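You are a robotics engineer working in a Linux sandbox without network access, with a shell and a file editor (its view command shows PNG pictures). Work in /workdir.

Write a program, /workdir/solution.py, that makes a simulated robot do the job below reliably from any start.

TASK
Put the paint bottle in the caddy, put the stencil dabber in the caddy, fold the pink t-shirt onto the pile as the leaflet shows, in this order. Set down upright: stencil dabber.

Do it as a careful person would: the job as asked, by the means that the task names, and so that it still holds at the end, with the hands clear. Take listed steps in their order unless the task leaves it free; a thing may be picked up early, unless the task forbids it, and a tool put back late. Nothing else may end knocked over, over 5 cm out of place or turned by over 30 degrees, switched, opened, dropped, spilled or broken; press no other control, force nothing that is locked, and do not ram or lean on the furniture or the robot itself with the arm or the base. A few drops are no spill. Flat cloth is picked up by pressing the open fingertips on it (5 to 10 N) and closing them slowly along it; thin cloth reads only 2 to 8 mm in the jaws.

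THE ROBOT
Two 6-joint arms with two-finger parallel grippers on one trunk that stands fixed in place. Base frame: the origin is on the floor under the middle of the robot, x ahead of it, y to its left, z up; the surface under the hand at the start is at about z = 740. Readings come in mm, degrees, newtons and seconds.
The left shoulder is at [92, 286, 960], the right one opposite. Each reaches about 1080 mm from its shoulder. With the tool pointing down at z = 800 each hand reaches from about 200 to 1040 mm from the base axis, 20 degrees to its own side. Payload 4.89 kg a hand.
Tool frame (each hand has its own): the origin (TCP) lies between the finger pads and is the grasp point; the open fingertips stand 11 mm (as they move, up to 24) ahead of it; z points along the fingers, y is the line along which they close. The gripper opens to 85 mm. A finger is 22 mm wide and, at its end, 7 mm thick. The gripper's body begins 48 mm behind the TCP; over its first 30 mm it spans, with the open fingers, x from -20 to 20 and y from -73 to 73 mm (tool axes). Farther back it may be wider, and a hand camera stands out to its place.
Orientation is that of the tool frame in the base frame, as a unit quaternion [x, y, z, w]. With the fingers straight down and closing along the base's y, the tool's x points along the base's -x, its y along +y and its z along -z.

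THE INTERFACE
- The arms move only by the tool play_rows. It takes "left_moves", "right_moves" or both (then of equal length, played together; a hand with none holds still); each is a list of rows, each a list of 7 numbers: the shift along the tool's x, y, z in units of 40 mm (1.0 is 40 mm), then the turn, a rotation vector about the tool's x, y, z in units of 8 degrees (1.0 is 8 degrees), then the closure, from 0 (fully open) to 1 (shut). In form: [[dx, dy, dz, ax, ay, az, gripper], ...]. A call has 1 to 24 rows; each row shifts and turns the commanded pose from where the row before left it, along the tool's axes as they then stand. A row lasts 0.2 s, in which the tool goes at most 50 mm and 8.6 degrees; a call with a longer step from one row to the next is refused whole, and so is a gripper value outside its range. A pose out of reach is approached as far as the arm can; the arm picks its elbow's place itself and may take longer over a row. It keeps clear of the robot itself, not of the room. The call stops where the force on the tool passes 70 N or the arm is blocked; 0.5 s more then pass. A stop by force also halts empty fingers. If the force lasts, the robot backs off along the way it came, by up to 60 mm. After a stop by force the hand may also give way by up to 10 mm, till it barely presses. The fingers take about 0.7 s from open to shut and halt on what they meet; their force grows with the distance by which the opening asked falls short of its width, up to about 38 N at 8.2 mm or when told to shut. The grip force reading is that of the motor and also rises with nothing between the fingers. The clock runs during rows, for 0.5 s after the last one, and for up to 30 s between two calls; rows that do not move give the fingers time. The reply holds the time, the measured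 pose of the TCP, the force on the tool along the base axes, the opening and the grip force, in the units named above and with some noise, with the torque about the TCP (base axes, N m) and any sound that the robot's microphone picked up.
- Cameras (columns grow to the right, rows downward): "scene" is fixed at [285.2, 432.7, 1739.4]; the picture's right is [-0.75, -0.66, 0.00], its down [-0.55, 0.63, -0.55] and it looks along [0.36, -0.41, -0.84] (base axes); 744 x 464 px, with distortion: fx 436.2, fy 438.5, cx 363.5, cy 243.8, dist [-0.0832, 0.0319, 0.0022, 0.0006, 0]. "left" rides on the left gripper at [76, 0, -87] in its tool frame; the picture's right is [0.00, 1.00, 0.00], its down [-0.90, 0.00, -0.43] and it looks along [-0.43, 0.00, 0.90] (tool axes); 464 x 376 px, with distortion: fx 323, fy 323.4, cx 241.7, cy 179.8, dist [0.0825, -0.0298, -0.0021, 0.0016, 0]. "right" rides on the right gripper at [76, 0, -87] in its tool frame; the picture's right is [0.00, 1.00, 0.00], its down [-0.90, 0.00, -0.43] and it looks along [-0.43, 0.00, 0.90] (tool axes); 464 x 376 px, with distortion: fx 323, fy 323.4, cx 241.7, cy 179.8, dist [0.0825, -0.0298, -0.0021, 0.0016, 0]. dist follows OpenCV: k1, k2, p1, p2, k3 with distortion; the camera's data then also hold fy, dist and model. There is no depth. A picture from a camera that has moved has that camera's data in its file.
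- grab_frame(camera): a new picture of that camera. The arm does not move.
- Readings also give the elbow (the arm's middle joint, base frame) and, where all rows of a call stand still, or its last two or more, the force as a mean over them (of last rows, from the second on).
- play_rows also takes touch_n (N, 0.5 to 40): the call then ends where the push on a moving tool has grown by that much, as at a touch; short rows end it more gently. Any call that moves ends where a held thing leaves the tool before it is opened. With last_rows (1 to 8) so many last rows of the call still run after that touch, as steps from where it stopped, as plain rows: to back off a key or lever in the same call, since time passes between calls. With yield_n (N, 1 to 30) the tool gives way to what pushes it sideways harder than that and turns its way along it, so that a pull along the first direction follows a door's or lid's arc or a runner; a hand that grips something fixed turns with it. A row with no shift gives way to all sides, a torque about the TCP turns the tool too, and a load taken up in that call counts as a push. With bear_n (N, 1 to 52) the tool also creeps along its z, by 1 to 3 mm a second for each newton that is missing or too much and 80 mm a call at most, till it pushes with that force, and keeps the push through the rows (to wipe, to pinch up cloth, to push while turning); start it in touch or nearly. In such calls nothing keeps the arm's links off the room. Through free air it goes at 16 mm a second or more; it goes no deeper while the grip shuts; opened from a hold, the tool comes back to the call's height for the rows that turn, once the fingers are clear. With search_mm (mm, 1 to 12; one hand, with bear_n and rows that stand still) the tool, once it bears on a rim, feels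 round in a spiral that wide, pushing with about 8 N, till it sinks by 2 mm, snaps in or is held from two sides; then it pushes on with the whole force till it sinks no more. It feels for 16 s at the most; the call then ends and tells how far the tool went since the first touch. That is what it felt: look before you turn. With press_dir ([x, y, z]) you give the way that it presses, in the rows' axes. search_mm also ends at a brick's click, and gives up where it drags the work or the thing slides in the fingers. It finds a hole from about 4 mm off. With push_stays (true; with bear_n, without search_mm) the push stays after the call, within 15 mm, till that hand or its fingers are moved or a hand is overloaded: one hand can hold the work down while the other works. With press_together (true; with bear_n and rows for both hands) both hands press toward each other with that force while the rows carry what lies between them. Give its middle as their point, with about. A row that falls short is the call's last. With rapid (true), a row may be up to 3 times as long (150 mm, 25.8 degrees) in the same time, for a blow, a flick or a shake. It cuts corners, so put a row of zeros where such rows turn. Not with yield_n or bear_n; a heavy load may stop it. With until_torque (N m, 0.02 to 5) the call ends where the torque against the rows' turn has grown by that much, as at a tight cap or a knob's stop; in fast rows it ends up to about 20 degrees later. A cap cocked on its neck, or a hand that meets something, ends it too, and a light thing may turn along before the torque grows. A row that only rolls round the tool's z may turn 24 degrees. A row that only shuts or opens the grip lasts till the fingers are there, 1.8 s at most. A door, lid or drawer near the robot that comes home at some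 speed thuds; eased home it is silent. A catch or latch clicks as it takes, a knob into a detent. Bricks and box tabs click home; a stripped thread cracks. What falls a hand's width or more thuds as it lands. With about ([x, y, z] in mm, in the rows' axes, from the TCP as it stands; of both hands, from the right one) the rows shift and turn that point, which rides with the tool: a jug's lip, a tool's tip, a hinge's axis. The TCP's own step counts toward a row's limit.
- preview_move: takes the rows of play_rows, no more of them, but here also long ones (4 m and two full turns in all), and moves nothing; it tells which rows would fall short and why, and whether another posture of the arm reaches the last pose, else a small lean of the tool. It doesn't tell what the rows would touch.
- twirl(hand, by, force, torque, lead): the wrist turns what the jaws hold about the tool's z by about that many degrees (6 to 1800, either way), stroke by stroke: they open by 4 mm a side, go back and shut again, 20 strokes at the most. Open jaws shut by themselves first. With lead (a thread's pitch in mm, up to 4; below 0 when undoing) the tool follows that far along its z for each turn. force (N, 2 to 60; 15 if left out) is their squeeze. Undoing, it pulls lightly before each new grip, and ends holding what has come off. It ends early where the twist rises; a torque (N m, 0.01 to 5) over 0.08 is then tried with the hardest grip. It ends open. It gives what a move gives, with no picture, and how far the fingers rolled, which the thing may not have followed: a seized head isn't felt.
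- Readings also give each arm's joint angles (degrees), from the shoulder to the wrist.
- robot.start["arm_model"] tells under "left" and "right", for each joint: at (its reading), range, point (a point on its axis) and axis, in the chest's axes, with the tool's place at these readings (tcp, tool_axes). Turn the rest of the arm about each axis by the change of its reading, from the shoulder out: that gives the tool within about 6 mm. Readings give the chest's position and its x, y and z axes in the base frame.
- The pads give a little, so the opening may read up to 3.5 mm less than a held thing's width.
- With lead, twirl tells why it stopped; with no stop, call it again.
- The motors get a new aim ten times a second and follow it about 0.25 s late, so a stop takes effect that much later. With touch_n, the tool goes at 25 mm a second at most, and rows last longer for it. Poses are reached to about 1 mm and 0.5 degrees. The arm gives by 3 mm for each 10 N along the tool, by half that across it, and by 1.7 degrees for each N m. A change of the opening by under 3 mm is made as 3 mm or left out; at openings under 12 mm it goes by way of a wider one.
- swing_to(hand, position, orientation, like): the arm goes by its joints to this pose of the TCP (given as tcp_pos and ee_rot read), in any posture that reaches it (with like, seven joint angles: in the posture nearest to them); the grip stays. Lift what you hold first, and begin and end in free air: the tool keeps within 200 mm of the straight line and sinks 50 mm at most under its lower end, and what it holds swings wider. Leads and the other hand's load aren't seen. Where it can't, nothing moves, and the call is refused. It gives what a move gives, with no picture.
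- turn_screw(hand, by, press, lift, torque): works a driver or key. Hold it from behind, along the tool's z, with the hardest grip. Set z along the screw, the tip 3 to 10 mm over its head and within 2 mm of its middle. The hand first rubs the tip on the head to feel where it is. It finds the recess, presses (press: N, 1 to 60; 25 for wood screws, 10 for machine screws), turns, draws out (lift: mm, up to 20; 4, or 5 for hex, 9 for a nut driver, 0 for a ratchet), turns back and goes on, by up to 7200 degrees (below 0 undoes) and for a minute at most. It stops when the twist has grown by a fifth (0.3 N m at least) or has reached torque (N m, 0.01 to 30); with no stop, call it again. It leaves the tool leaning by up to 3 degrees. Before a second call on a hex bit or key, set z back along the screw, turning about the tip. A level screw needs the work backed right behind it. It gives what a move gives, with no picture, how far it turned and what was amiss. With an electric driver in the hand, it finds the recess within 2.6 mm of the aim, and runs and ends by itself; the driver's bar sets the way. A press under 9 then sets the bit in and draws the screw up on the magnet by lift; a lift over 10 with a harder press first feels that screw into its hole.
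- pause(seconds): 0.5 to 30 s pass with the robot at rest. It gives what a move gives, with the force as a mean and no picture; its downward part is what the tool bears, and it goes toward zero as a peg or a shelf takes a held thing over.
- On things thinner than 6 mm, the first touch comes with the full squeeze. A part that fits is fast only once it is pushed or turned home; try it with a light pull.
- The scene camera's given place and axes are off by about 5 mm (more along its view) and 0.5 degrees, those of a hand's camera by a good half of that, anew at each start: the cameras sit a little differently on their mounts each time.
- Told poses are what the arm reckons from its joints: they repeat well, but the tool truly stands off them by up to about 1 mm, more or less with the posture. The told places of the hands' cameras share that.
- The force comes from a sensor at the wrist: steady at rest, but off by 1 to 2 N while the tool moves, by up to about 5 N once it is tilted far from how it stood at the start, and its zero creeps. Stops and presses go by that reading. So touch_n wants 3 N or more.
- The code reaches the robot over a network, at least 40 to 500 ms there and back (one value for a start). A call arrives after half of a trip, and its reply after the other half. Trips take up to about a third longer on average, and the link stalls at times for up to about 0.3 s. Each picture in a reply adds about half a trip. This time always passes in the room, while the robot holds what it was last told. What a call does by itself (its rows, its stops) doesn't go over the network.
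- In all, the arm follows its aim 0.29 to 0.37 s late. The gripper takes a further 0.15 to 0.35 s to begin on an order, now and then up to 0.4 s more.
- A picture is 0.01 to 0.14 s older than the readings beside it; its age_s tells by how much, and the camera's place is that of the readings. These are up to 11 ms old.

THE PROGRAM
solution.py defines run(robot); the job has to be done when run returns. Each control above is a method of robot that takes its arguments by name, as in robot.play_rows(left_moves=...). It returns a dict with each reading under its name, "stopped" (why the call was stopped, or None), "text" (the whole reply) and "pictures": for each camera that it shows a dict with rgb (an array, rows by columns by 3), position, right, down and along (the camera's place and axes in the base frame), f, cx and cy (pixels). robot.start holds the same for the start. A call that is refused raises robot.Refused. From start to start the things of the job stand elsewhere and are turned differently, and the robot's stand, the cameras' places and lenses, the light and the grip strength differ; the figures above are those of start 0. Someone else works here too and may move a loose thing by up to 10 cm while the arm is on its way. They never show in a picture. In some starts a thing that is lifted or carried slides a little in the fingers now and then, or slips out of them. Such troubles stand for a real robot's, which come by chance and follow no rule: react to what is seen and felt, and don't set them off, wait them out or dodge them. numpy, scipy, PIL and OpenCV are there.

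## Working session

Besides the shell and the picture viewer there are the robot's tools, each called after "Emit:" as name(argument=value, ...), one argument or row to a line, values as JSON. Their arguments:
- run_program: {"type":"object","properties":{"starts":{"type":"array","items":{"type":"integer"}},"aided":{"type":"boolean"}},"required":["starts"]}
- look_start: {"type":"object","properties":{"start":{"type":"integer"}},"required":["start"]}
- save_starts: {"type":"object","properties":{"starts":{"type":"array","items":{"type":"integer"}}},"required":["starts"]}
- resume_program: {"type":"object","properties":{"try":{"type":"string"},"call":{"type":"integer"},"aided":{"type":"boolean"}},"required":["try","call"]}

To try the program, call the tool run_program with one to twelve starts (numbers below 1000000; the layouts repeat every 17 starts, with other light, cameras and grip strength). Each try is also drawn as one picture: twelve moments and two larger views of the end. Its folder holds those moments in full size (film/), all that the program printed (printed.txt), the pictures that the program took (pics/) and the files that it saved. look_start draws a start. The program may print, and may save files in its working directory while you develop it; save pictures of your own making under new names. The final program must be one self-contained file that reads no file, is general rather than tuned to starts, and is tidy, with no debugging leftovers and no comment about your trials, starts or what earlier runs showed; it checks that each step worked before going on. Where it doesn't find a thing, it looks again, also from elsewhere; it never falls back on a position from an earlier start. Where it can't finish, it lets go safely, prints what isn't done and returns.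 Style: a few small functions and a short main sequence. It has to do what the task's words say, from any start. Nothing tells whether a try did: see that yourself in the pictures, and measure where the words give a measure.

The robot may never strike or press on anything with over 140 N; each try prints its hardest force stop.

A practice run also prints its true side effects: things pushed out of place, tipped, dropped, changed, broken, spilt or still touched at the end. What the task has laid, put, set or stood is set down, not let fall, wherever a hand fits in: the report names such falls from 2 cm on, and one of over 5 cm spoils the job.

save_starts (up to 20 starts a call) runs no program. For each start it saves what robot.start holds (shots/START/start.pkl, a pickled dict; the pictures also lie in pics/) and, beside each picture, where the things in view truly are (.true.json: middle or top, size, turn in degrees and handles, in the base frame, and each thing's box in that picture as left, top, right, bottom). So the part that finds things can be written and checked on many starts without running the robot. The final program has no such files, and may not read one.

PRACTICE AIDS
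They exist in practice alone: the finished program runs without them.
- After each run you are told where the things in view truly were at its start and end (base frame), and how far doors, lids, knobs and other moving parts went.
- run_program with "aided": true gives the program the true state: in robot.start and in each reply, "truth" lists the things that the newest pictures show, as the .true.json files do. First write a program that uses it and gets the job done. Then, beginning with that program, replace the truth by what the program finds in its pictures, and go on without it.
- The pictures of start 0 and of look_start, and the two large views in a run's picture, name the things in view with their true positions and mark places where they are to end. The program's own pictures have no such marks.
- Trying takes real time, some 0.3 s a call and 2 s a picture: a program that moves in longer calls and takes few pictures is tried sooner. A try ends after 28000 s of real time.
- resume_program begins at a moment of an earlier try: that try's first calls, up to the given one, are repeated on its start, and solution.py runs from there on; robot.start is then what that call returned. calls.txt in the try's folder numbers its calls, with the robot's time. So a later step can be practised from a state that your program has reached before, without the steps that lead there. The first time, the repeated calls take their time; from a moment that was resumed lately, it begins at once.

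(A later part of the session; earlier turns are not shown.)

View /tmp/m.png

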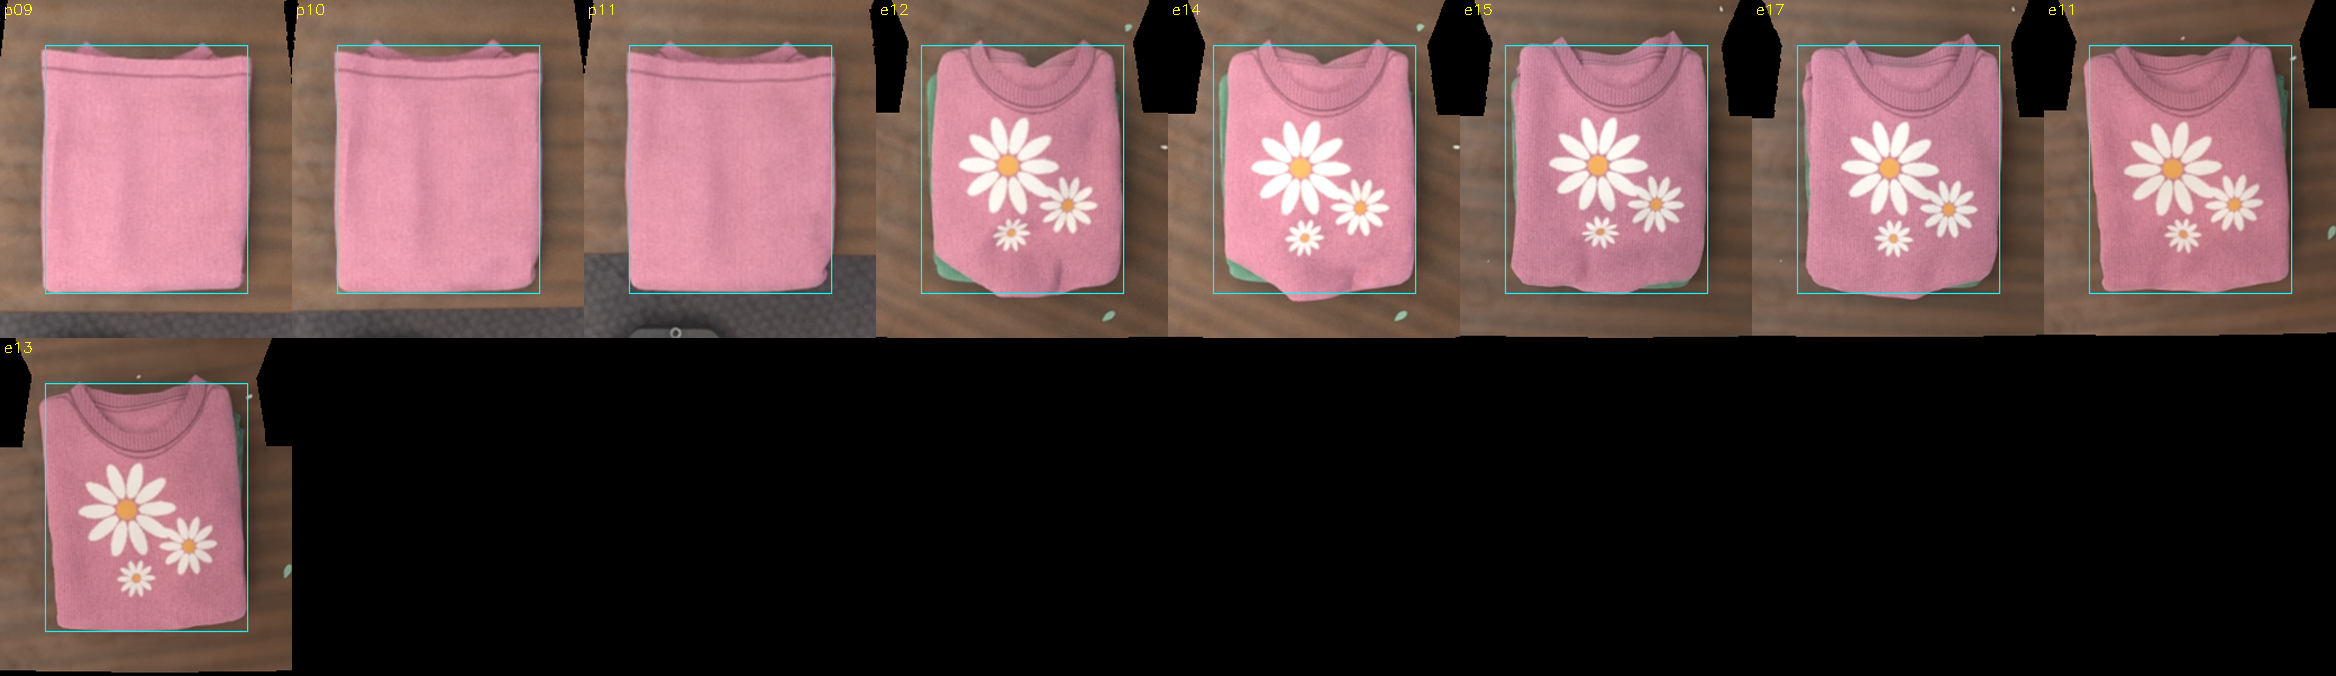

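```bash
cd /workdir; ls dev runs | head -120; wc -l dev/p*.py
```

```text
dev:
L
S
base.py
build.py
cam.py
dbg.py
e1.py
e2.py
e3.py
e4.py
e5.py
e6.py
e7.py
e8.py
film.py
lib4.py
lib6.py
mk.py
mont.py
p1_core.py
p2_see.py
p3_stow.py
p4_fold.py
p5_main.py
sub.py
t1.py
t2.py
t3.py
t4.py
t5.py
t6.py
t7.py
v0.py
v1.py
v2.py
v3.py
v4.py
vis.py

runs:
002_start0
003_start1
003_start6
003_start9
005_start103
005_start120
005_start137
005_start154
005_start171
005_start18
005_start188
005_start205
005_start35
005_start52
005_start69
005_start86
006_start0
006_start1
006_start2
006_start6
006_start8
006_start9
007_start8
008_start8
009_start8
010_start8
011_start0
011_start1
011_start10
011_start11
011_start2
011_start3
011_start4
011_start5
011_start6
011_start7
011_start8
011_start9
012_start11
012_start13
012_start2
012_start4
012_start6
012_start9
013_start2
013_start6
014_start2
014_start4
014_start6
015_start2
016_start2
017_start11
017_start12
017_start13
017_start2
017_start6
017_start9
018_start11
019_start12
019_start13
019_start2
019_start6
019_start8
019_start9
020_start13
021_start13
022_start6
023_start1
023_start12
023_start13
023_start2
023_start3
023_start6
024_start3
025_start3
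026_start3
027_start3
028_start0
028_start1
  174 dev/p1_core.py
  123 dev/p2_see.py
  207 dev/p3_stow.py
  422 dev/p4_fold.py
   25 dev/p5_main.py
  951 total
```

```bash
cd /workdir/dev; cat p1_core.py p4_fold.py p5_main.py
```

```text
"""Puts the paint bottle and the stencil dabber in the caddy, then folds the pink t-shirt onto the pile.

Lengths are in mm and angles in degrees. All things are found with the two hand cameras.
"""
from collections import namedtuple

import cv2
import numpy as np
from scipy.interpolate import PchipInterpolator
from scipy.optimize import least_squares, minimize
from scipy.spatial.transform import Rotation

TABLE = 740.0
UP = np.array([0.0, 0.0, 1.0])
HANDS = ("left", "right")
SHOULDER = {"left": np.array([60.0, 420.0, 960.0]), "right": np.array([60.0, -420.0, 960.0])}
REST = {"left": np.array([420.0, 380.0, 1060.0]), "right": np.array([520.0, -380.0, 1060.0])}
TIP = 24.0  # how far the shut fingertips stand ahead of the TCP
SHUT, OPEN = 0.0, 85.0


class Trouble(Exception):
    """A step that could not be done."""


# ---------------------------------------------------------------- geometry

def turn(axis, angle):
    return Rotation.from_rotvec(np.radians(angle) * np.asarray(axis, float)).as_matrix()


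def heading(vector):
    return np.degrees(np.arctan2(vector[1], vector[0]))


class Frame:
    """A place on the table: u runs along its heading, v to the left, z up from the table top."""

    def __init__(self, origin, yaw=0.0):
        self.origin, self.yaw = np.array([origin[0], origin[1], TABLE]), yaw
        self.axes = turn(UP, yaw)

    def __call__(self, u=0.0, v=0.0, z=0.0):
        return self.origin + self.axes @ [u, v, z]

    def local(self, points):
        return ((points - self.origin) @ self.axes)[..., :2]


def tool(yaw=0.0, lean=0.0):
    """Fingers down, closing across the heading yaw, with their tips leaning along it."""
    return turn(UP, yaw) @ turn([0, 1, 0], 180 - lean)


def edge_tool(frame, pitch, splay, roll):
    """Fingers above and below a cloth's near edge, pointing along u and down by pitch."""
    return frame.axes @ turn([0, 1, 0], pitch) @ turn(UP, splay) @ turn([1, 0, 0], roll - 90) @ tool(0, 90)


def on_tips(place, axes, gap=None):
    """The waypoint that brings the middle of the shut fingertips to a place."""
    return place - TIP * axes[:, 2], axes, gap


def in_reach(hand, position, axes):
    """Whether the arm takes this pose with its elbow still bent."""
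    wrist = position - 242 * axes[:, 2] - SHOULDER[hand]
    aside = np.degrees(np.arcsin(min(1, 127 / np.hypot(*wrist[:2]))))
    normal = turn(UP, heading(wrist) + (aside if hand == "left" else -aside))[:, 1]
    link = np.cross(axes[:, 2], normal)
    span = wrist - 100 * link / np.linalg.norm(link)
    return np.linalg.norm(span - normal * (span @ normal)) < 803


def reaching(hand, places, yaw):
    """Fingers down and headed along yaw, leaning away from the shoulder as little as reaches all the places."""
    across = turn(UP, heading(places[-1] - SHOULDER[hand]))[:, 1]
    leans = [turn(across, -lean) @ tool(yaw) for lean in range(0, 45, 3)]
    return next((axes for axes in leans if all(in_reach(hand, *on_tips(place, axes)[:2]) for place in places)), leans[-1])


def curve(points, count):
    """Samples of a smooth path through points, slower at both ends."""
    points = np.array(points, float)
    length = np.r_[0, np.cumsum(np.linalg.norm(np.diff(points[:, :2], axis=0), axis=1))]
    t = np.arange(1, count + 1) / count
    return PchipInterpolator(length, points)((t - 0.11 * np.sin(2 * np.pi * t)) * length[-1])


# ---------------------------------------------------------------- motion

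class Rig:
    """Moves the hands through waypoints (position, axes, gap), where None keeps what was before."""

    def __init__(self, robot):
        self.robot, self.reply = robot, robot.start
        self.aim = {hand: (*self.pose(hand), OPEN) for hand in HANDS}
        self.trim = {hand: np.zeros(6) for hand in HANDS}  # how each camera sits off its told mount
        self.load = {hand: [] for hand in HANDS}  # the convex parts of what each hand carries, in its tool frame

    def pose(self, hand):
        return np.array(self.reply[hand + "_tcp_pos"]), Rotation.from_quat(self.reply[hand + "_ee_rot"]).as_matrix()

    def gap(self, hand):
        return self.reply[hand + "_finger_gap"]

    def push(self, hand):
        return self.reply[hand + "_contact_force"][2]

    def rows(self, ways, step, swing):
        """The rows that take the hands along their ways together, and where each hand ends."""
        at, rows = {hand: self.aim[hand] for hand in ways}, {hand: [] for hand in ways}
        for goals in zip(*ways.values()):
            goals = {hand: [old if new is None else new for old, new in zip(at[hand], (*goal, None, None, None))]
                     for hand, goal in zip(ways, goals)}
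            spins = {hand: Rotation.from_matrix(at[hand][1].T @ goals[hand][1]).as_rotvec() for hand in ways}
            count = int(max(max(np.linalg.norm(goals[hand][0] - at[hand][0]) / step,
                                np.degrees(np.linalg.norm(spins[hand])) / swing) for hand in ways)) + 1
            for hand in ways:
                (start, axes, gap), (end, _, last_gap) = at[hand], goals[hand]
                for k in range(count):
                    now = axes @ Rotation.from_rotvec(spins[hand] * k / count).as_matrix()
                    rows[hand].append([*(now.T @ (end - start) / count / 40), *(np.degrees(spins[hand]) / count / 8),
                                       1 - np.clip(gap + (last_gap - gap) * (k + 1) / count, SHUT, OPEN) / OPEN])
            at = goals
        return {hand + "_moves": np.array(rows[hand]).tolist() for hand in ways}, at

    def reaches(self, **ways):
        """Whether the hands could go these ways without meeting the robot; nothing moves."""
        return "every row is in reach" in self.robot.preview_move(**self.rows(ways, 1e4, 360)[0])["text"]

    def move(self, step=48.0, touch=None, **ways):
        """Plays the ways at up to step mm a row. Tells whether all hands got to their ends."""
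        rows, ends = self.rows(ways, step, 8.4)
        count = len(next(iter(rows.values())))
        for part in np.array_split(np.arange(count), -(-count // 24)):
            played = {name: moves[part[0]:part[-1] + 1] for name, moves in rows.items()}
            self.reply = self.robot.play_rows(**played, **({"touch_n": touch} if touch else {}))
            if self.reply["stopped"] or "short" in self.reply["text"]:
                break
        arrived = not self.reply["stopped"] and all(np.linalg.norm(self.pose(hand)[0] - ends[hand][0]) < 8 for hand in ways)
        for hand in ways:
            pressing = arrived and self.push(hand) > 3
            self.aim[hand] = (*(ends[hand][:2] if pressing else self.pose(hand)), OPEN * (1 - played[hand + "_moves"][-1][6]))
        return arrived

    def must(self, what, step=48.0, **ways):
        if not self.move(step, **ways):
            raise Trouble(f"the hands stopped short of {what}")

    def grip(self, **gaps):
        self.move(**{hand: [(None, None, gap)] for hand, gap in gaps.items()})

    def rise(self, height, *hands):
        """Lifts the hands until they are at least this high over the table, drawing a stretched arm in."""
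        ways = {}
        for hand in hands:
            position, axes = self.pose(hand)
            if position[2] < TABLE + height - 5:
                goals = [Frame(position, heading(position - SHOULDER[hand]))(-back, 0, height) for back in range(0, 100, 10)]
                ways[hand] = [(next((goal for goal in goals if in_reach(hand, goal, axes)), goals[-1]),)]
        if ways:
            self.move(**ways)

    def travel(self, hand, position, axes):
        """Takes a hand high over the table to a pose, by way of its resting place if it cannot go straight."""
        way = [(position, axes, None if self.load[hand] else OPEN), (), ()]
        self.rise(190, hand)
        if not self.move(**{hand: way}):
            self.move(**{hand: [(REST[hand], tool())] + way})

    def park(self, hand):
        if np.linalg.norm(self.pose(hand)[0] - REST[hand]) > 10:
            self.travel(hand, REST[hand], tool())

# ---------------------------------------------------------------- the shirt

def mirrored(half):
    half = np.array(half, float)
    return np.vstack([half, half[-2::-1] * [1, -1]])


# Outlines as (u, v): the spread shirt from the middle of its hem, a folded one from its middle.
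SHIRT = mirrored([(0, 167), (263, 167), (249, 206), (338, 261), (409, 140), (440, 66), (451, 54), (438, 28), (435, 0)])
FOLDED = mirrored([(-107, 70), (-99, 82), (-56, 86), (82, 90), (89, 88), (98, 59), (109, 48), (100, 25), (98, 0)])
PINCHES = {"left": (34, 155), "right": (337, 248)}  # the hem's corner and the sleeve's tip
PINCH_GAP, HOVER = 30.0, 16.0
RELEASES = {"left": 53.0, "right": -31.0}  # the v at which each pinch is let go
HALF_WIDTH = 89.5  # before the creases are pressed
RELEASE_HEIGHT = {"left": 12.0, "right": 18.0}
HEM_OVERHANG, FOLD_OVERHANG = 23.0, 32.0
FOLDED_LENGTH, HEM_REACH = 223.0, 188.0  # from the fold to the collar's points, and to the fingers that lay the hem
PILE_TOP = 42.0
Site = namedtuple("Site", "edge obstacles")  # the frame of the table's edge, and points round the things near the shirt
WORK_Y = (-130.0, -100.0)  # where both arms reach the shirt best


def shirt_views(rig, shirt):
    rig.park("left")
    return [look(rig, "right", shirt(u), 440, shirt.yaw, tilt) for u, tilt in ((100, 10), (420, 22))]


def calibrate(rig, views, shirt):
    """Finds how the right camera sits on its mount from views of the spread shirt. Returns the shirt's frame."""
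    rims = [view.rim("pink")[::4] for view in views]
    spread = np.array([3, 3, 3, 0.3, 0.3, 0.3])

    def misfit(x):
        for view in views:
            view.mount(x[3:])
        points = np.vstack([view.points(rim, 3) for view, rim in zip(views, rims) if len(rim)])
        return np.r_[np.sqrt(np.log1p((distances(Frame(x, x[2]).local(points), SHIRT) / 3) ** 2)), 1.5 * x[3:] / spread]

    best = least_squares(misfit, np.r_[shirt.origin[:2], shirt.yaw, np.zeros(6)], x_scale=np.r_[3, 3, 0.3, spread], max_nfev=25).x
    rig.trim["right"] = best[3:]
    for view in views:
        view.mount(best[3:])
    return Frame(best, best[2])


def find_shirt(rig):
    """The frame of the spread shirt."""
    rig.park("left")
    for place in ((760, -180), (700, -420), (700, 40), (950, -180)):
        points = outline([look(rig, "right", place, 480, tilt=14)], "pink", 3)
        if len(points) < 200:
            continue
        shirt, _ = fit_outline(points, SHIRT, Frame(points.mean(0) - [200, 0, 0]), (80, 30, 8))
        views = [look(rig, "right", shirt(190, -60), 400, 90, 4), *shirt_views(rig, shirt), look(rig, "right", shirt(190, 60), 400, -90, 4)]
        shirt, share = fit_outline(outline(views, "pink", 3), SHIRT, shirt)
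        if share > 0.5:
            return calibrate(rig, views, shirt)
    raise Trouble("the spread shirt was not found")


def find_edge(rig, shirt):
    """A frame on the table's near edge before the shirt, headed across the table."""
    for before in (20, 130):
        view = look(rig, "right", shirt(-before), 400, shirt.yaw, 4)
        wood, floor = morph(view.masks["wood"], cv2.MORPH_OPEN, 3), morph(view.masks["floor"], cv2.MORPH_OPEN, 9)
        rim = np.argwhere(wood & ~morph(wood, cv2.MORPH_ERODE, 3) & morph(floor, cv2.MORPH_DILATE, 7))[:, ::-1]
        if len(rim) < 60:
            continue
        u, v = shirt.local(view.points(rim, 0)).T
        lines = [(slope, at) for slope in np.arange(-0.2, 0.2, 0.005) for at in np.arange(-200, 40, 2)]
        slope, at = max(lines, key=lambda line: np.count_nonzero(np.abs(u - line[0] * v - line[1]) < 2))
        near = np.abs(u - slope * v - at) < 4
        if near.sum() > 60 and np.ptp(v[near]) > 150:
            slope, at = np.polyfit(v[near], u[near], 1)
            return Frame(shirt(at), shirt.yaw - np.degrees(np.arctan(slope)))
    raise Trouble("the table's edge was not found")


def border(frame, u, v):
    """Points all round a rectangle with these half sides."""
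    return np.array([frame(*place) for t in np.linspace(-1, 1, 11) for k in (1, -1) for place in ((t * u, k * v), (k * u, t * v))])


def overhang(hem, edge):
    return -edge.local(hem)[0]


def fingertips(place, axes, gap=None):
    """The waypoint that brings the lowest corner of the fingertips to a place."""
    return on_tips(place + 11 * np.clip(axes[2, 0] * 10, -1, 1) * axes[:, 0], axes, gap)


def press(rig, ways, depth):
    """Follows ways that end with the fingertips hovering over the cloth, then presses on it with about 7 N."""
    rig.rise(150, *ways)
    rig.must("the shirt", **ways)
    idle = {hand: rig.push(hand) for hand in ways}
    rig.must("the shirt", 7, **{hand: [(way[-1][0] - (HOVER + depth) * UP,)] for hand, way in ways.items()})
    deeper = {hand: np.clip(0.3 * (7 - rig.push(hand) + idle[hand]), -2, 2) for hand in ways}
    if max(np.abs(list(deeper.values()))) > 0.6:
        rig.move(**{hand: [(rig.aim[hand][0] - deeper[hand] * UP,)] for hand in ways})


def slide(rig, cloth, goal, spots, depth):
    """Presses on the cloth at each hand's spot (u, v) and slides it to the goal."""
    tools = {hand: reaching(hand, [cloth(*spot, 130), goal(*spot, 30)], cloth.yaw) for hand, spot in spots.items()}
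    press(rig, {hand: [fingertips(cloth(*spot, z), tools[hand], SHUT) for z in (130, HOVER)] for hand, spot in spots.items()}, depth)
    ends = {hand: rig.aim[hand][0] + goal(*spot) - cloth(*spot) for hand, spot in spots.items()}
    rig.move(12, **{hand: [(end, turn(UP, goal.yaw - cloth.yaw) @ tools[hand]), (), (end + 26 * UP,)] for hand, end in ends.items()})
    rig.rise(190, *HANDS)


def clear_goal(cloth, shift, yaw, polygon, obstacles):
    """The cloth's frame after this shift and turn, or after as much of it as the obstacles leave room for."""
    way = [Frame(cloth() + k * shift, cloth.yaw + k * (yaw - cloth.yaw)) for k in np.linspace(0, 1, 13)]
    room = np.array([distances(frame.local(obstacles), polygon).min() for frame in way])
    return way[np.argmin(np.r_[room > min(20, room[0] - 5), False]) - 1]


def arrange(rig, cloth, see, depth, site, wanted):
    """Slides the cloth square before the robot, with its near end so far over the edge. Returns its frame and outline."""
    edge, obstacles = site
    for _ in range(6):
        cloth, polygon = see(rig, cloth)
        hang, v = overhang(cloth(), edge), polygon[0, 1] - 13
        aside = clear_goal(cloth, (np.clip(cloth()[1], *WORK_Y) - cloth()[1]) * edge.axes[:, 1], edge.yaw, polygon, obstacles)
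        near = clear_goal(cloth, (hang - wanted) * edge.axes[:, 0], edge.yaw + np.clip(cloth.yaw - edge.yaw, -1, 1), polygon, obstacles)
        if polygon[:, 0].max() > 300 and (abs(cloth.local(aside())[1]) > 22 or abs(aside.yaw - cloth.yaw) > 2.5):
            v *= np.sign(cloth.local(aside(180))[1])
            goal, spots = aside, {"left": (max(hang, 4) + 24, v), "right": (320, v)}
        elif not -7 < cloth.local(near())[0] < 10:
            u = wanted + 26 if hang < wanted else min(polygon[:, 0].max() - 80, 230)
< truncated lines 308-318 >
...ights):
        axes = reaching(hand, [cloth(*spot, height + 56)], cloth.yaw)
        return [fingertips(cloth(*spot, height + z), axes, gap) for z in heights]

    rig.rise(150, *spots)
    rig.must("the creases", **{hand: dabs(hand, places[0], (110, 56)) for hand, places in spots.items()})
    rig.must("the creases", **{hand: [point for spot in places for point in dabs(hand, spot, (56, 10, 0, 0, 46, 56))]
                               for hand, places in spots.items()})
    rig.rise(190, *spots)


def fold_arc(hand, shirt, side, release, least):
    """The way of one hand from its pinch over the crease to its release, leaning as little as its reach allows."""
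    u, start = PINCHES[hand]
    for lean in range(least, 46, 3):
        swivel, way = 0.8 * np.clip(heading(shirt(u, side * start) - SHOULDER[hand]) - shirt.yaw, -lean, lean), []
        for k in (1 - np.cos(np.linspace(0, np.pi, 15))) / 2:
            height = 2 + 0.72 * (start - HALF_WIDTH) * max(np.sin(np.pi * k), 0) ** 0.9 + k * (RELEASE_HEIGHT[hand] - 2)
            place = shirt(u, side * (start + k * (release - start)), height)
            way.append(fingertips(place, tool(shirt.yaw + swivel * (1 - 2 * k), lean)))
        if all(in_reach(hand, *point[:2]) for point in way):
            break
    return way


def plan_side(rig, shirt, side, widen):
    """Each hand's way in and its arc. They come in low, and the left one leans as it must to pass under the right arm."""
    for lean in (0, 24, 33, 42):
        arcs = {hand: fold_arc(hand, shirt, side, RELEASES[hand] + 2 * widen[hand], lean * (hand == "left")) for hand in HANDS}
        ways = {hand: [fingertips(shirt(u, side * (v - inward), z), arcs[hand][0][1], PINCH_GAP)
                       for inward, z in ((150, 130), (60, 60), (0, HOVER + 12), (0, HOVER))] for hand, (u, v) in PINCHES.items()}
        if rig.reaches(**{hand: ways[hand] + [(point[0] + 20 * UP, point[1]) for point in arcs[hand][2::2]] for hand in HANDS}):
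            break
    return ways, arcs


def pinching(rig):
    return all(rig.gap(hand) > 0.8 for hand in HANDS)


def try_side(rig, shirt, side, widen):
    """Pinches the hem's corner and the sleeve's tip and lays them in. If one is lost, the other is laid back."""
    ways, arcs = plan_side(rig, shirt, side, widen)
    press(rig, ways, 1.5)
    rig.grip(left=SHUT, right=SHUT)
    laid = pinching(rig) and rig.move(**{hand: arc[1:] for hand, arc in arcs.items()}) and pinching(rig)
    if not laid:
        reached = np.argmin([np.linalg.norm(point[0] - rig.pose("right")[0]) for point in arcs["right"]])
        rig.move(**{hand: [(point[0] + 5 * UP, point[1]) for point in arc[reached::-1]] for hand, arc in arcs.items()})
    onward = shirt.axes[:, 1] * side * (-1 if laid else 1)
    rig.move(6, **{hand: [(rig.aim[hand][0] + 10 * onward + 2 * UP, None, 26), (), ()] for hand in HANDS})
    rig.move(20, **{hand: [(rig.aim[hand][0] + 8 * onward + 30 * UP,)] for hand in HANDS})
    rig.move(**{hand: way[:1] for hand, way in ways.items()})
    return laid


def see_shirt(rig, guess, folded=()):
    """The shirt's frame, fitted to what is not folded yet, and its whole outline in that frame."""
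    points = outline(shirt_views(rig, guess), "pink", 5 if folded else 3)
    spread = np.all([side * guess.local(points)[:, 1] < 65 for side in (0, *folded)], axis=0)
    if spread.sum() < 150:
        raise Trouble("the shirt is no longer in sight")
    shirt, _ = fit_outline(points[spread], SHIRT, guess, (12, 3) if folded else (60, 12, 3))
    return shirt, shirt.local(points)


def extents(points, side):
    """How far the outline stands out to one side at the hem, the waist and the sleeves."""
    return np.array([np.percentile(np.r_[0, side * points[np.abs(points[:, 0] - u) < 40, 1]], 80) for u in (60, 200, 340)])


def fold_side(rig, shirt, side, widen, folded):
    """Folds one side and its sleeve in. Returns the shirt's frame and the place of the crease."""
    for _ in range(4):
        try_side(rig, shirt, side, widen)
        shirt, points = see_shirt(rig, shirt, (*folded, side))
        if extents(points, side).max() < 125:
            return shirt, extents(points, side)
        shirt, points = see_shirt(rig, shirt, folded)
    raise Trouble("a side of the shirt would not fold in")


def see_spread(rig, guess):
    return see_shirt(rig, guess)[0], SHIRT


def see_folded(views, guess, height):
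    """The frame at the middle of the near end of the folded cloth, and the rectangle round it."""
    points = outline(views, "pink", height)
    if len(points) < 150:
        raise Trouble("the shirt is no longer in sight")
    box, length, width = bounding_box(points, guess.yaw)
    return Frame(box(-length / 2), box.yaw), mirrored([(0, width / 2), (length, width / 2), (length, 0)])


def see_strip(rig, guess):
    return see_folded(shirt_views(rig, guess), guess, 6)


def see_packet(rig, guess):
    rig.park("left")
    return see_folded([look(rig, "right", guess(140), 400, guess.yaw, 8)], guess, 14)


def press_sides(rig, guess, site):
    """Sets both long creases and flattens the sleeves' tips."""
    strip, polygon = arrange(rig, guess, see_strip, 0, site, 0)
    along, v = np.linspace(70, 385, 10), polygon[0, 1] - 9
    pat(rig, strip, 2, SHUT, left=[(u, v) for u in along[:6]], right=[(u, -v) for u in along[:6]])
    rig.park("left")
    pat(rig, strip, 3, SHUT, right=[(u, -v) for u in along[6:]] + [(340, -50), (345, 0), (345, 36)] + [(u, v) for u in along[:5:-1]])
    return strip


def scoop(place, axes, gap):
    """The waypoint that brings the tip of the lower finger to a place."""
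    upward = axes[:, 1] * np.sign(axes[2, 1])
    return on_tips(place + gap / 2 * upward + 13 * (gap / OPEN) ** 2.5 * axes[:, 2], axes, gap)


def edge_tools(brink, spots, pitch, splay):
    turns = {"right": (splay, 0), "left": (np.clip(splay - 20, -25, -10), 180)}
    return {hand: edge_tool(brink, pitch, *turns[hand]) for hand in spots}


def take_end(rig, brink, spots, hang):
    """Takes the overhanging end of the cloth by its faces, at each hand's v. Returns the pitch and splay used."""
    above = {hand: [on_tips(brink(30, spots[hand] * 1.5, 170), axes, OPEN)] for hand, axes in edge_tools(brink, spots, 75, 0).items()}
    rig.rise(190, *spots)
    rig.must("the table's edge", **above)
    for pitch, splay in [(pitch, splay) for pitch in range(42, 70, 4) for splay in (3, 10, -4, -11)]:
        tools, low = edge_tools(brink, spots, pitch, splay), max(-32, 21 - OPEN * np.cos(np.radians(pitch)))

        def ways(*steps):
            return {hand: [scoop(brink(u, spots[hand], z), tools[hand], gap) for u, z, gap in steps] for hand in spots}

        over, behind, under = (-hang - 16, 70, OPEN), (-hang - 16, low, OPEN), (-6, low, OPEN)
        closing = (-6, 3, 44), (-4, 6, 12)
        if rig.reaches(**ways(over, behind, (-hang - 28, low - 8, OPEN), (-6, low - 8, OPEN), under, *closing)):
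            if rig.move(**ways(over, behind)) and rig.move(12, **ways(under)):
                rig.move(5, **ways(*closing))
                rig.grip(**dict.fromkeys(spots, SHUT))
                return pitch, splay
            rig.move(**ways(over))
    raise Trouble("the shirt's end is out of reach")


def back_off(rig, frame, gap, *hands):
    """Opens the upper finger and draws the lower one out from under the cloth."""
    ways = {}
    for hand in hands:
        position, axes, _ = rig.aim[hand]
        opened = position + axes[:, 1] * np.sign(axes[:, 1] @ (frame.axes[:, 0] + UP)) * (gap - rig.gap(hand)) / 2
        ways[hand] = [(opened, None, gap), (), (), (opened - 36 * frame.axes[:, 0],)]
    rig.move(8, **ways)
    rig.rise(190, *hands)


def fold_hem(rig, strip, site):
    """Takes the hem at the table's edge, draws the shirt near and lays the hem just short of the collar."""
    for _ in range(3):
        strip, polygon = arrange(rig, strip, see_strip, 0, site, HEM_OVERHANG)
        hang, v = overhang(strip(), site.edge), polygon[0, 1] - 28
        brink, spots = Frame(strip(hang), strip.yaw), {"left": v, "right": -v}
        pitch, splay = take_end(rig, brink, spots, hang)
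        if pinching(rig):
            break
        back_off(rig, brink, 40, *HANDS)
    else:
        raise Trouble("the hem could not be taken")
    return lay_hem(rig, brink, spots, pitch, splay)


def lay_hem(rig, brink, spots, pitch, splay):
    """Lifts the held hem, which draws the shirt near, and swings it taut round the fold onto the collar."""
    def ways(count, *points):
        return {hand: [on_tips(brink(u, v, z), edge_tools(brink, spots, tilt, splay)[hand]) for u, z, tilt in curve(points, count)]
                for hand, v in spots.items()}

    apex = (0, 270, 80)
    rig.must("the lift", **ways(12, (-4, 6, pitch), (-2, 100, max(pitch, 66)), apex))
    rig.move(right=[(), ()])
    u, v = brink.local(outline([View(rig, "right")], "pink", 4)).T
    fold = np.percentile(np.r_[0, u[(np.abs(v) < 80) & (u > 190)]], 98) - FOLDED_LENGTH
    if fold < -35 or not pinching(rig):
        raise Trouble("the hem could not be lifted")
    for last in range(140, 85, -5):
        arc = [(15, 215, 88), (70, 172, 108), (128, 134, 125), (168, 76, 135), (HEM_REACH, 21, 140)]
        laying = ways(22, apex, *[(fold + u, z, min(tilt, last)) for u, z, tilt in arc])
        if rig.reaches(**{hand: way[3::3] + [(way[-1][0] + brink.axes @ [40, 0, 20],)] for hand, way in laying.items()}):
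            break
    rig.must("the collar", **laying)
    back_off(rig, Frame(brink(), brink.yaw + 180), 30, *HANDS)
    return Frame(brink(fold), brink.yaw)


def press_fold(rig, guess):
    """Sets the crease across the shirt."""
    packet, polygon = see_packet(rig, guess)
    v = polygon[0, 1] - 24
    pat(rig, packet, 5, 24, left=[(12, v), (12, v - 16)], right=[(12, 16 - v), (12, -v)])
    return packet


def find_pile(rig, last=None):
    """The frame of the pile's top shirt, headed toward its collar."""
    for place in ([last.origin] if last else []) + [(720, -560), (720, -780), (560, -520), (900, -560), (720, -340)]:
        points = outline([look(rig, "right", place, 450, tilt=6)], "green", PILE_TOP - 8)
        if len(points) > 100:
            pile = bounding_box(points, 0)[0]
            points = outline([look(rig, "right", pile(20), 360, pile.yaw, 4)], "green", PILE_TOP - 8)
        if len(points) > 300:
            pile, share = fit_outline(points, FOLDED, bounding_box(points, 0)[0], (8, 3))
            if share > 0.6:
                return pile
    raise Trouble("the pile was not found")


def turn_over(rig, packet, site, pile):
    """Takes the folded shirt by its fold and turns it over onto the pile. Returns the pile's frame."""
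    for _ in range(3):
        packet, polygon = arrange(rig, packet, see_packet, -4, site, FOLD_OVERHANG)
        pile, hang = find_pile(rig, pile), overhang(packet(), site.edge)
        brink = Frame(packet(hang), packet.yaw)
        pitch, splay = take_end(rig, brink, {"right": 0}, hang)
        if rig.gap("right") > 2.5:
            break
        back_off(rig, brink, 50, "right")
    else:
        raise Trouble("the folded shirt could not be taken")
    lay_on_pile(rig, brink, pile, pitch, splay, hang + 6 - polygon[:, 0].max() / 2)
    return pile


def lay_on_pile(rig, brink, pile, pitch, splay, end):
    """Lets the held shirt hang, turns it round and draws it over the pile till the fingers are at this u."""
    def way(frame, count, roll, *points):
        return [on_tips(frame(u, 0, z), edge_tool(frame, tilt, -splay if roll else splay, roll)) for u, z, tilt in curve(points, count)]

    rig.must("the lift", right=way(brink, 12, 0, (-4, 6, pitch), (25, 110, max(pitch, 65)), (90, 215, 85), (120, 290, 90)))
    top = next((tilt for tilt in range(80, 40, -5) if in_reach("right", *way(pile, 1, 180, (0, 0, 0), (140, 290, tilt))[0][:2])), 40)
    behind = way(pile, 1, 180, (0, 0, 0), (140, 290, top))[0]
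    rig.must("the pile", 30, right=[((rig.aim["right"][0] + behind[0]) / 2 + 12 * UP, tool()), behind])
    for last in range(40, 80, 5):
        laying = way(pile, 18, 180, (140, 290, top), (135, 217, top), (70, 207, max(last, min(top, 75))), (0, 167, max(last, 62)),
                     (-52, 122, max(last, 50)), (end + 8, 94, last + 4)) + way(pile, 6, 180, (end + 8, 94, last + 4), (end + 12, 56, last))
        if rig.reaches(right=laying + [(laying[-1][0] - 36 * pile.axes[:, 0],)]):
            break
    rig.must("the pile", right=laying)
    back_off(rig, pile, 36, "right")


def smooth(rig, pile):
    """Pats the laid shirt flat."""
    rows = (55, 15, -25, -62, -96)
    pat(rig, pile, PILE_TOP + 4, 30, right=[(u, 0) for u in rows[1:4]] + [(u, 56) for u in rows[::-1]] + [(u, -56) for u in rows])


def check_on_pile(rig, pile):
    points = outline([look(rig, "right", pile(20), 380, pile.yaw, 4)], "pink", PILE_TOP + 16)
    if len(points) < 200:
        raise Trouble("the shirt is not on the pile")
    off = np.abs(np.r_[np.percentile(pile.local(points), [1, 99], axis=0)] - [[-110, -90], [110, 90]]).max()
    if off > 20:
        raise Trouble(f"the shirt lies {off:.0f} mm off the pile's edges")


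def fold_shirt(rig, caddy):
    shirt = find_shirt(rig)
    edge, pile = find_edge(rig, shirt), find_pile(rig)
    site = Site(edge, np.vstack([border(caddy, 70, 45), border(pile, 115, 95)]))
    shirt, _ = arrange(rig, shirt, see_spread, 1.5, site, 0)
    shirt, crease = fold_side(rig, shirt, -1, dict.fromkeys(HANDS, 0), ())
    widen = np.clip(0.6 * (HALF_WIDTH - crease), -8, 8)
    shirt, _ = fold_side(rig, shirt, 1, {"left": widen[0], "right": widen[2]}, (-1,))
    packet = fold_hem(rig, press_sides(rig, shirt, site), site)
    pile = turn_over(rig, press_fold(rig, packet), site, pile)
    smooth(rig, pile)
    check_on_pile(rig, pile)

# ---------------------------------------------------------------- the job

def let_go(rig):
    """Lowers whatever is still held till it touches, opens the hands and lifts them clear."""
    holding = [hand for hand in HANDS if rig.aim[hand][2] < 1 and rig.gap(hand) > 0.8]
    if holding:
        rig.move(10, touch=5, **{hand: [(np.r_[rig.pose(hand)[0][:2], TABLE + 28],)] for hand in holding})
        rig.grip(**{hand: rig.gap(hand) + 25 for hand in holding})
    rig.rise(190, *HANDS)


def run(robot):
    rig, known = Rig(robot), {}
    steps = [("put the paint bottle in the caddy", lambda: stow(rig, BOTTLE, DABBER, known)),
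             ("put the stencil dabber in the caddy", lambda: stow(rig, DABBER, BOTTLE, known)),
             ("fold the pink t-shirt onto the pile", lambda: fold_shirt(rig, known[CADDY.name]))]
    for number, (_, step) in enumerate(steps):
        try:
            step()
        except (Trouble, robot.Refused) as trouble:
            let_go(rig)
            print(f"Not done: {'; '.join(name for name, _ in steps[number:])} ({trouble}).")
            return
    print("Done.")
```

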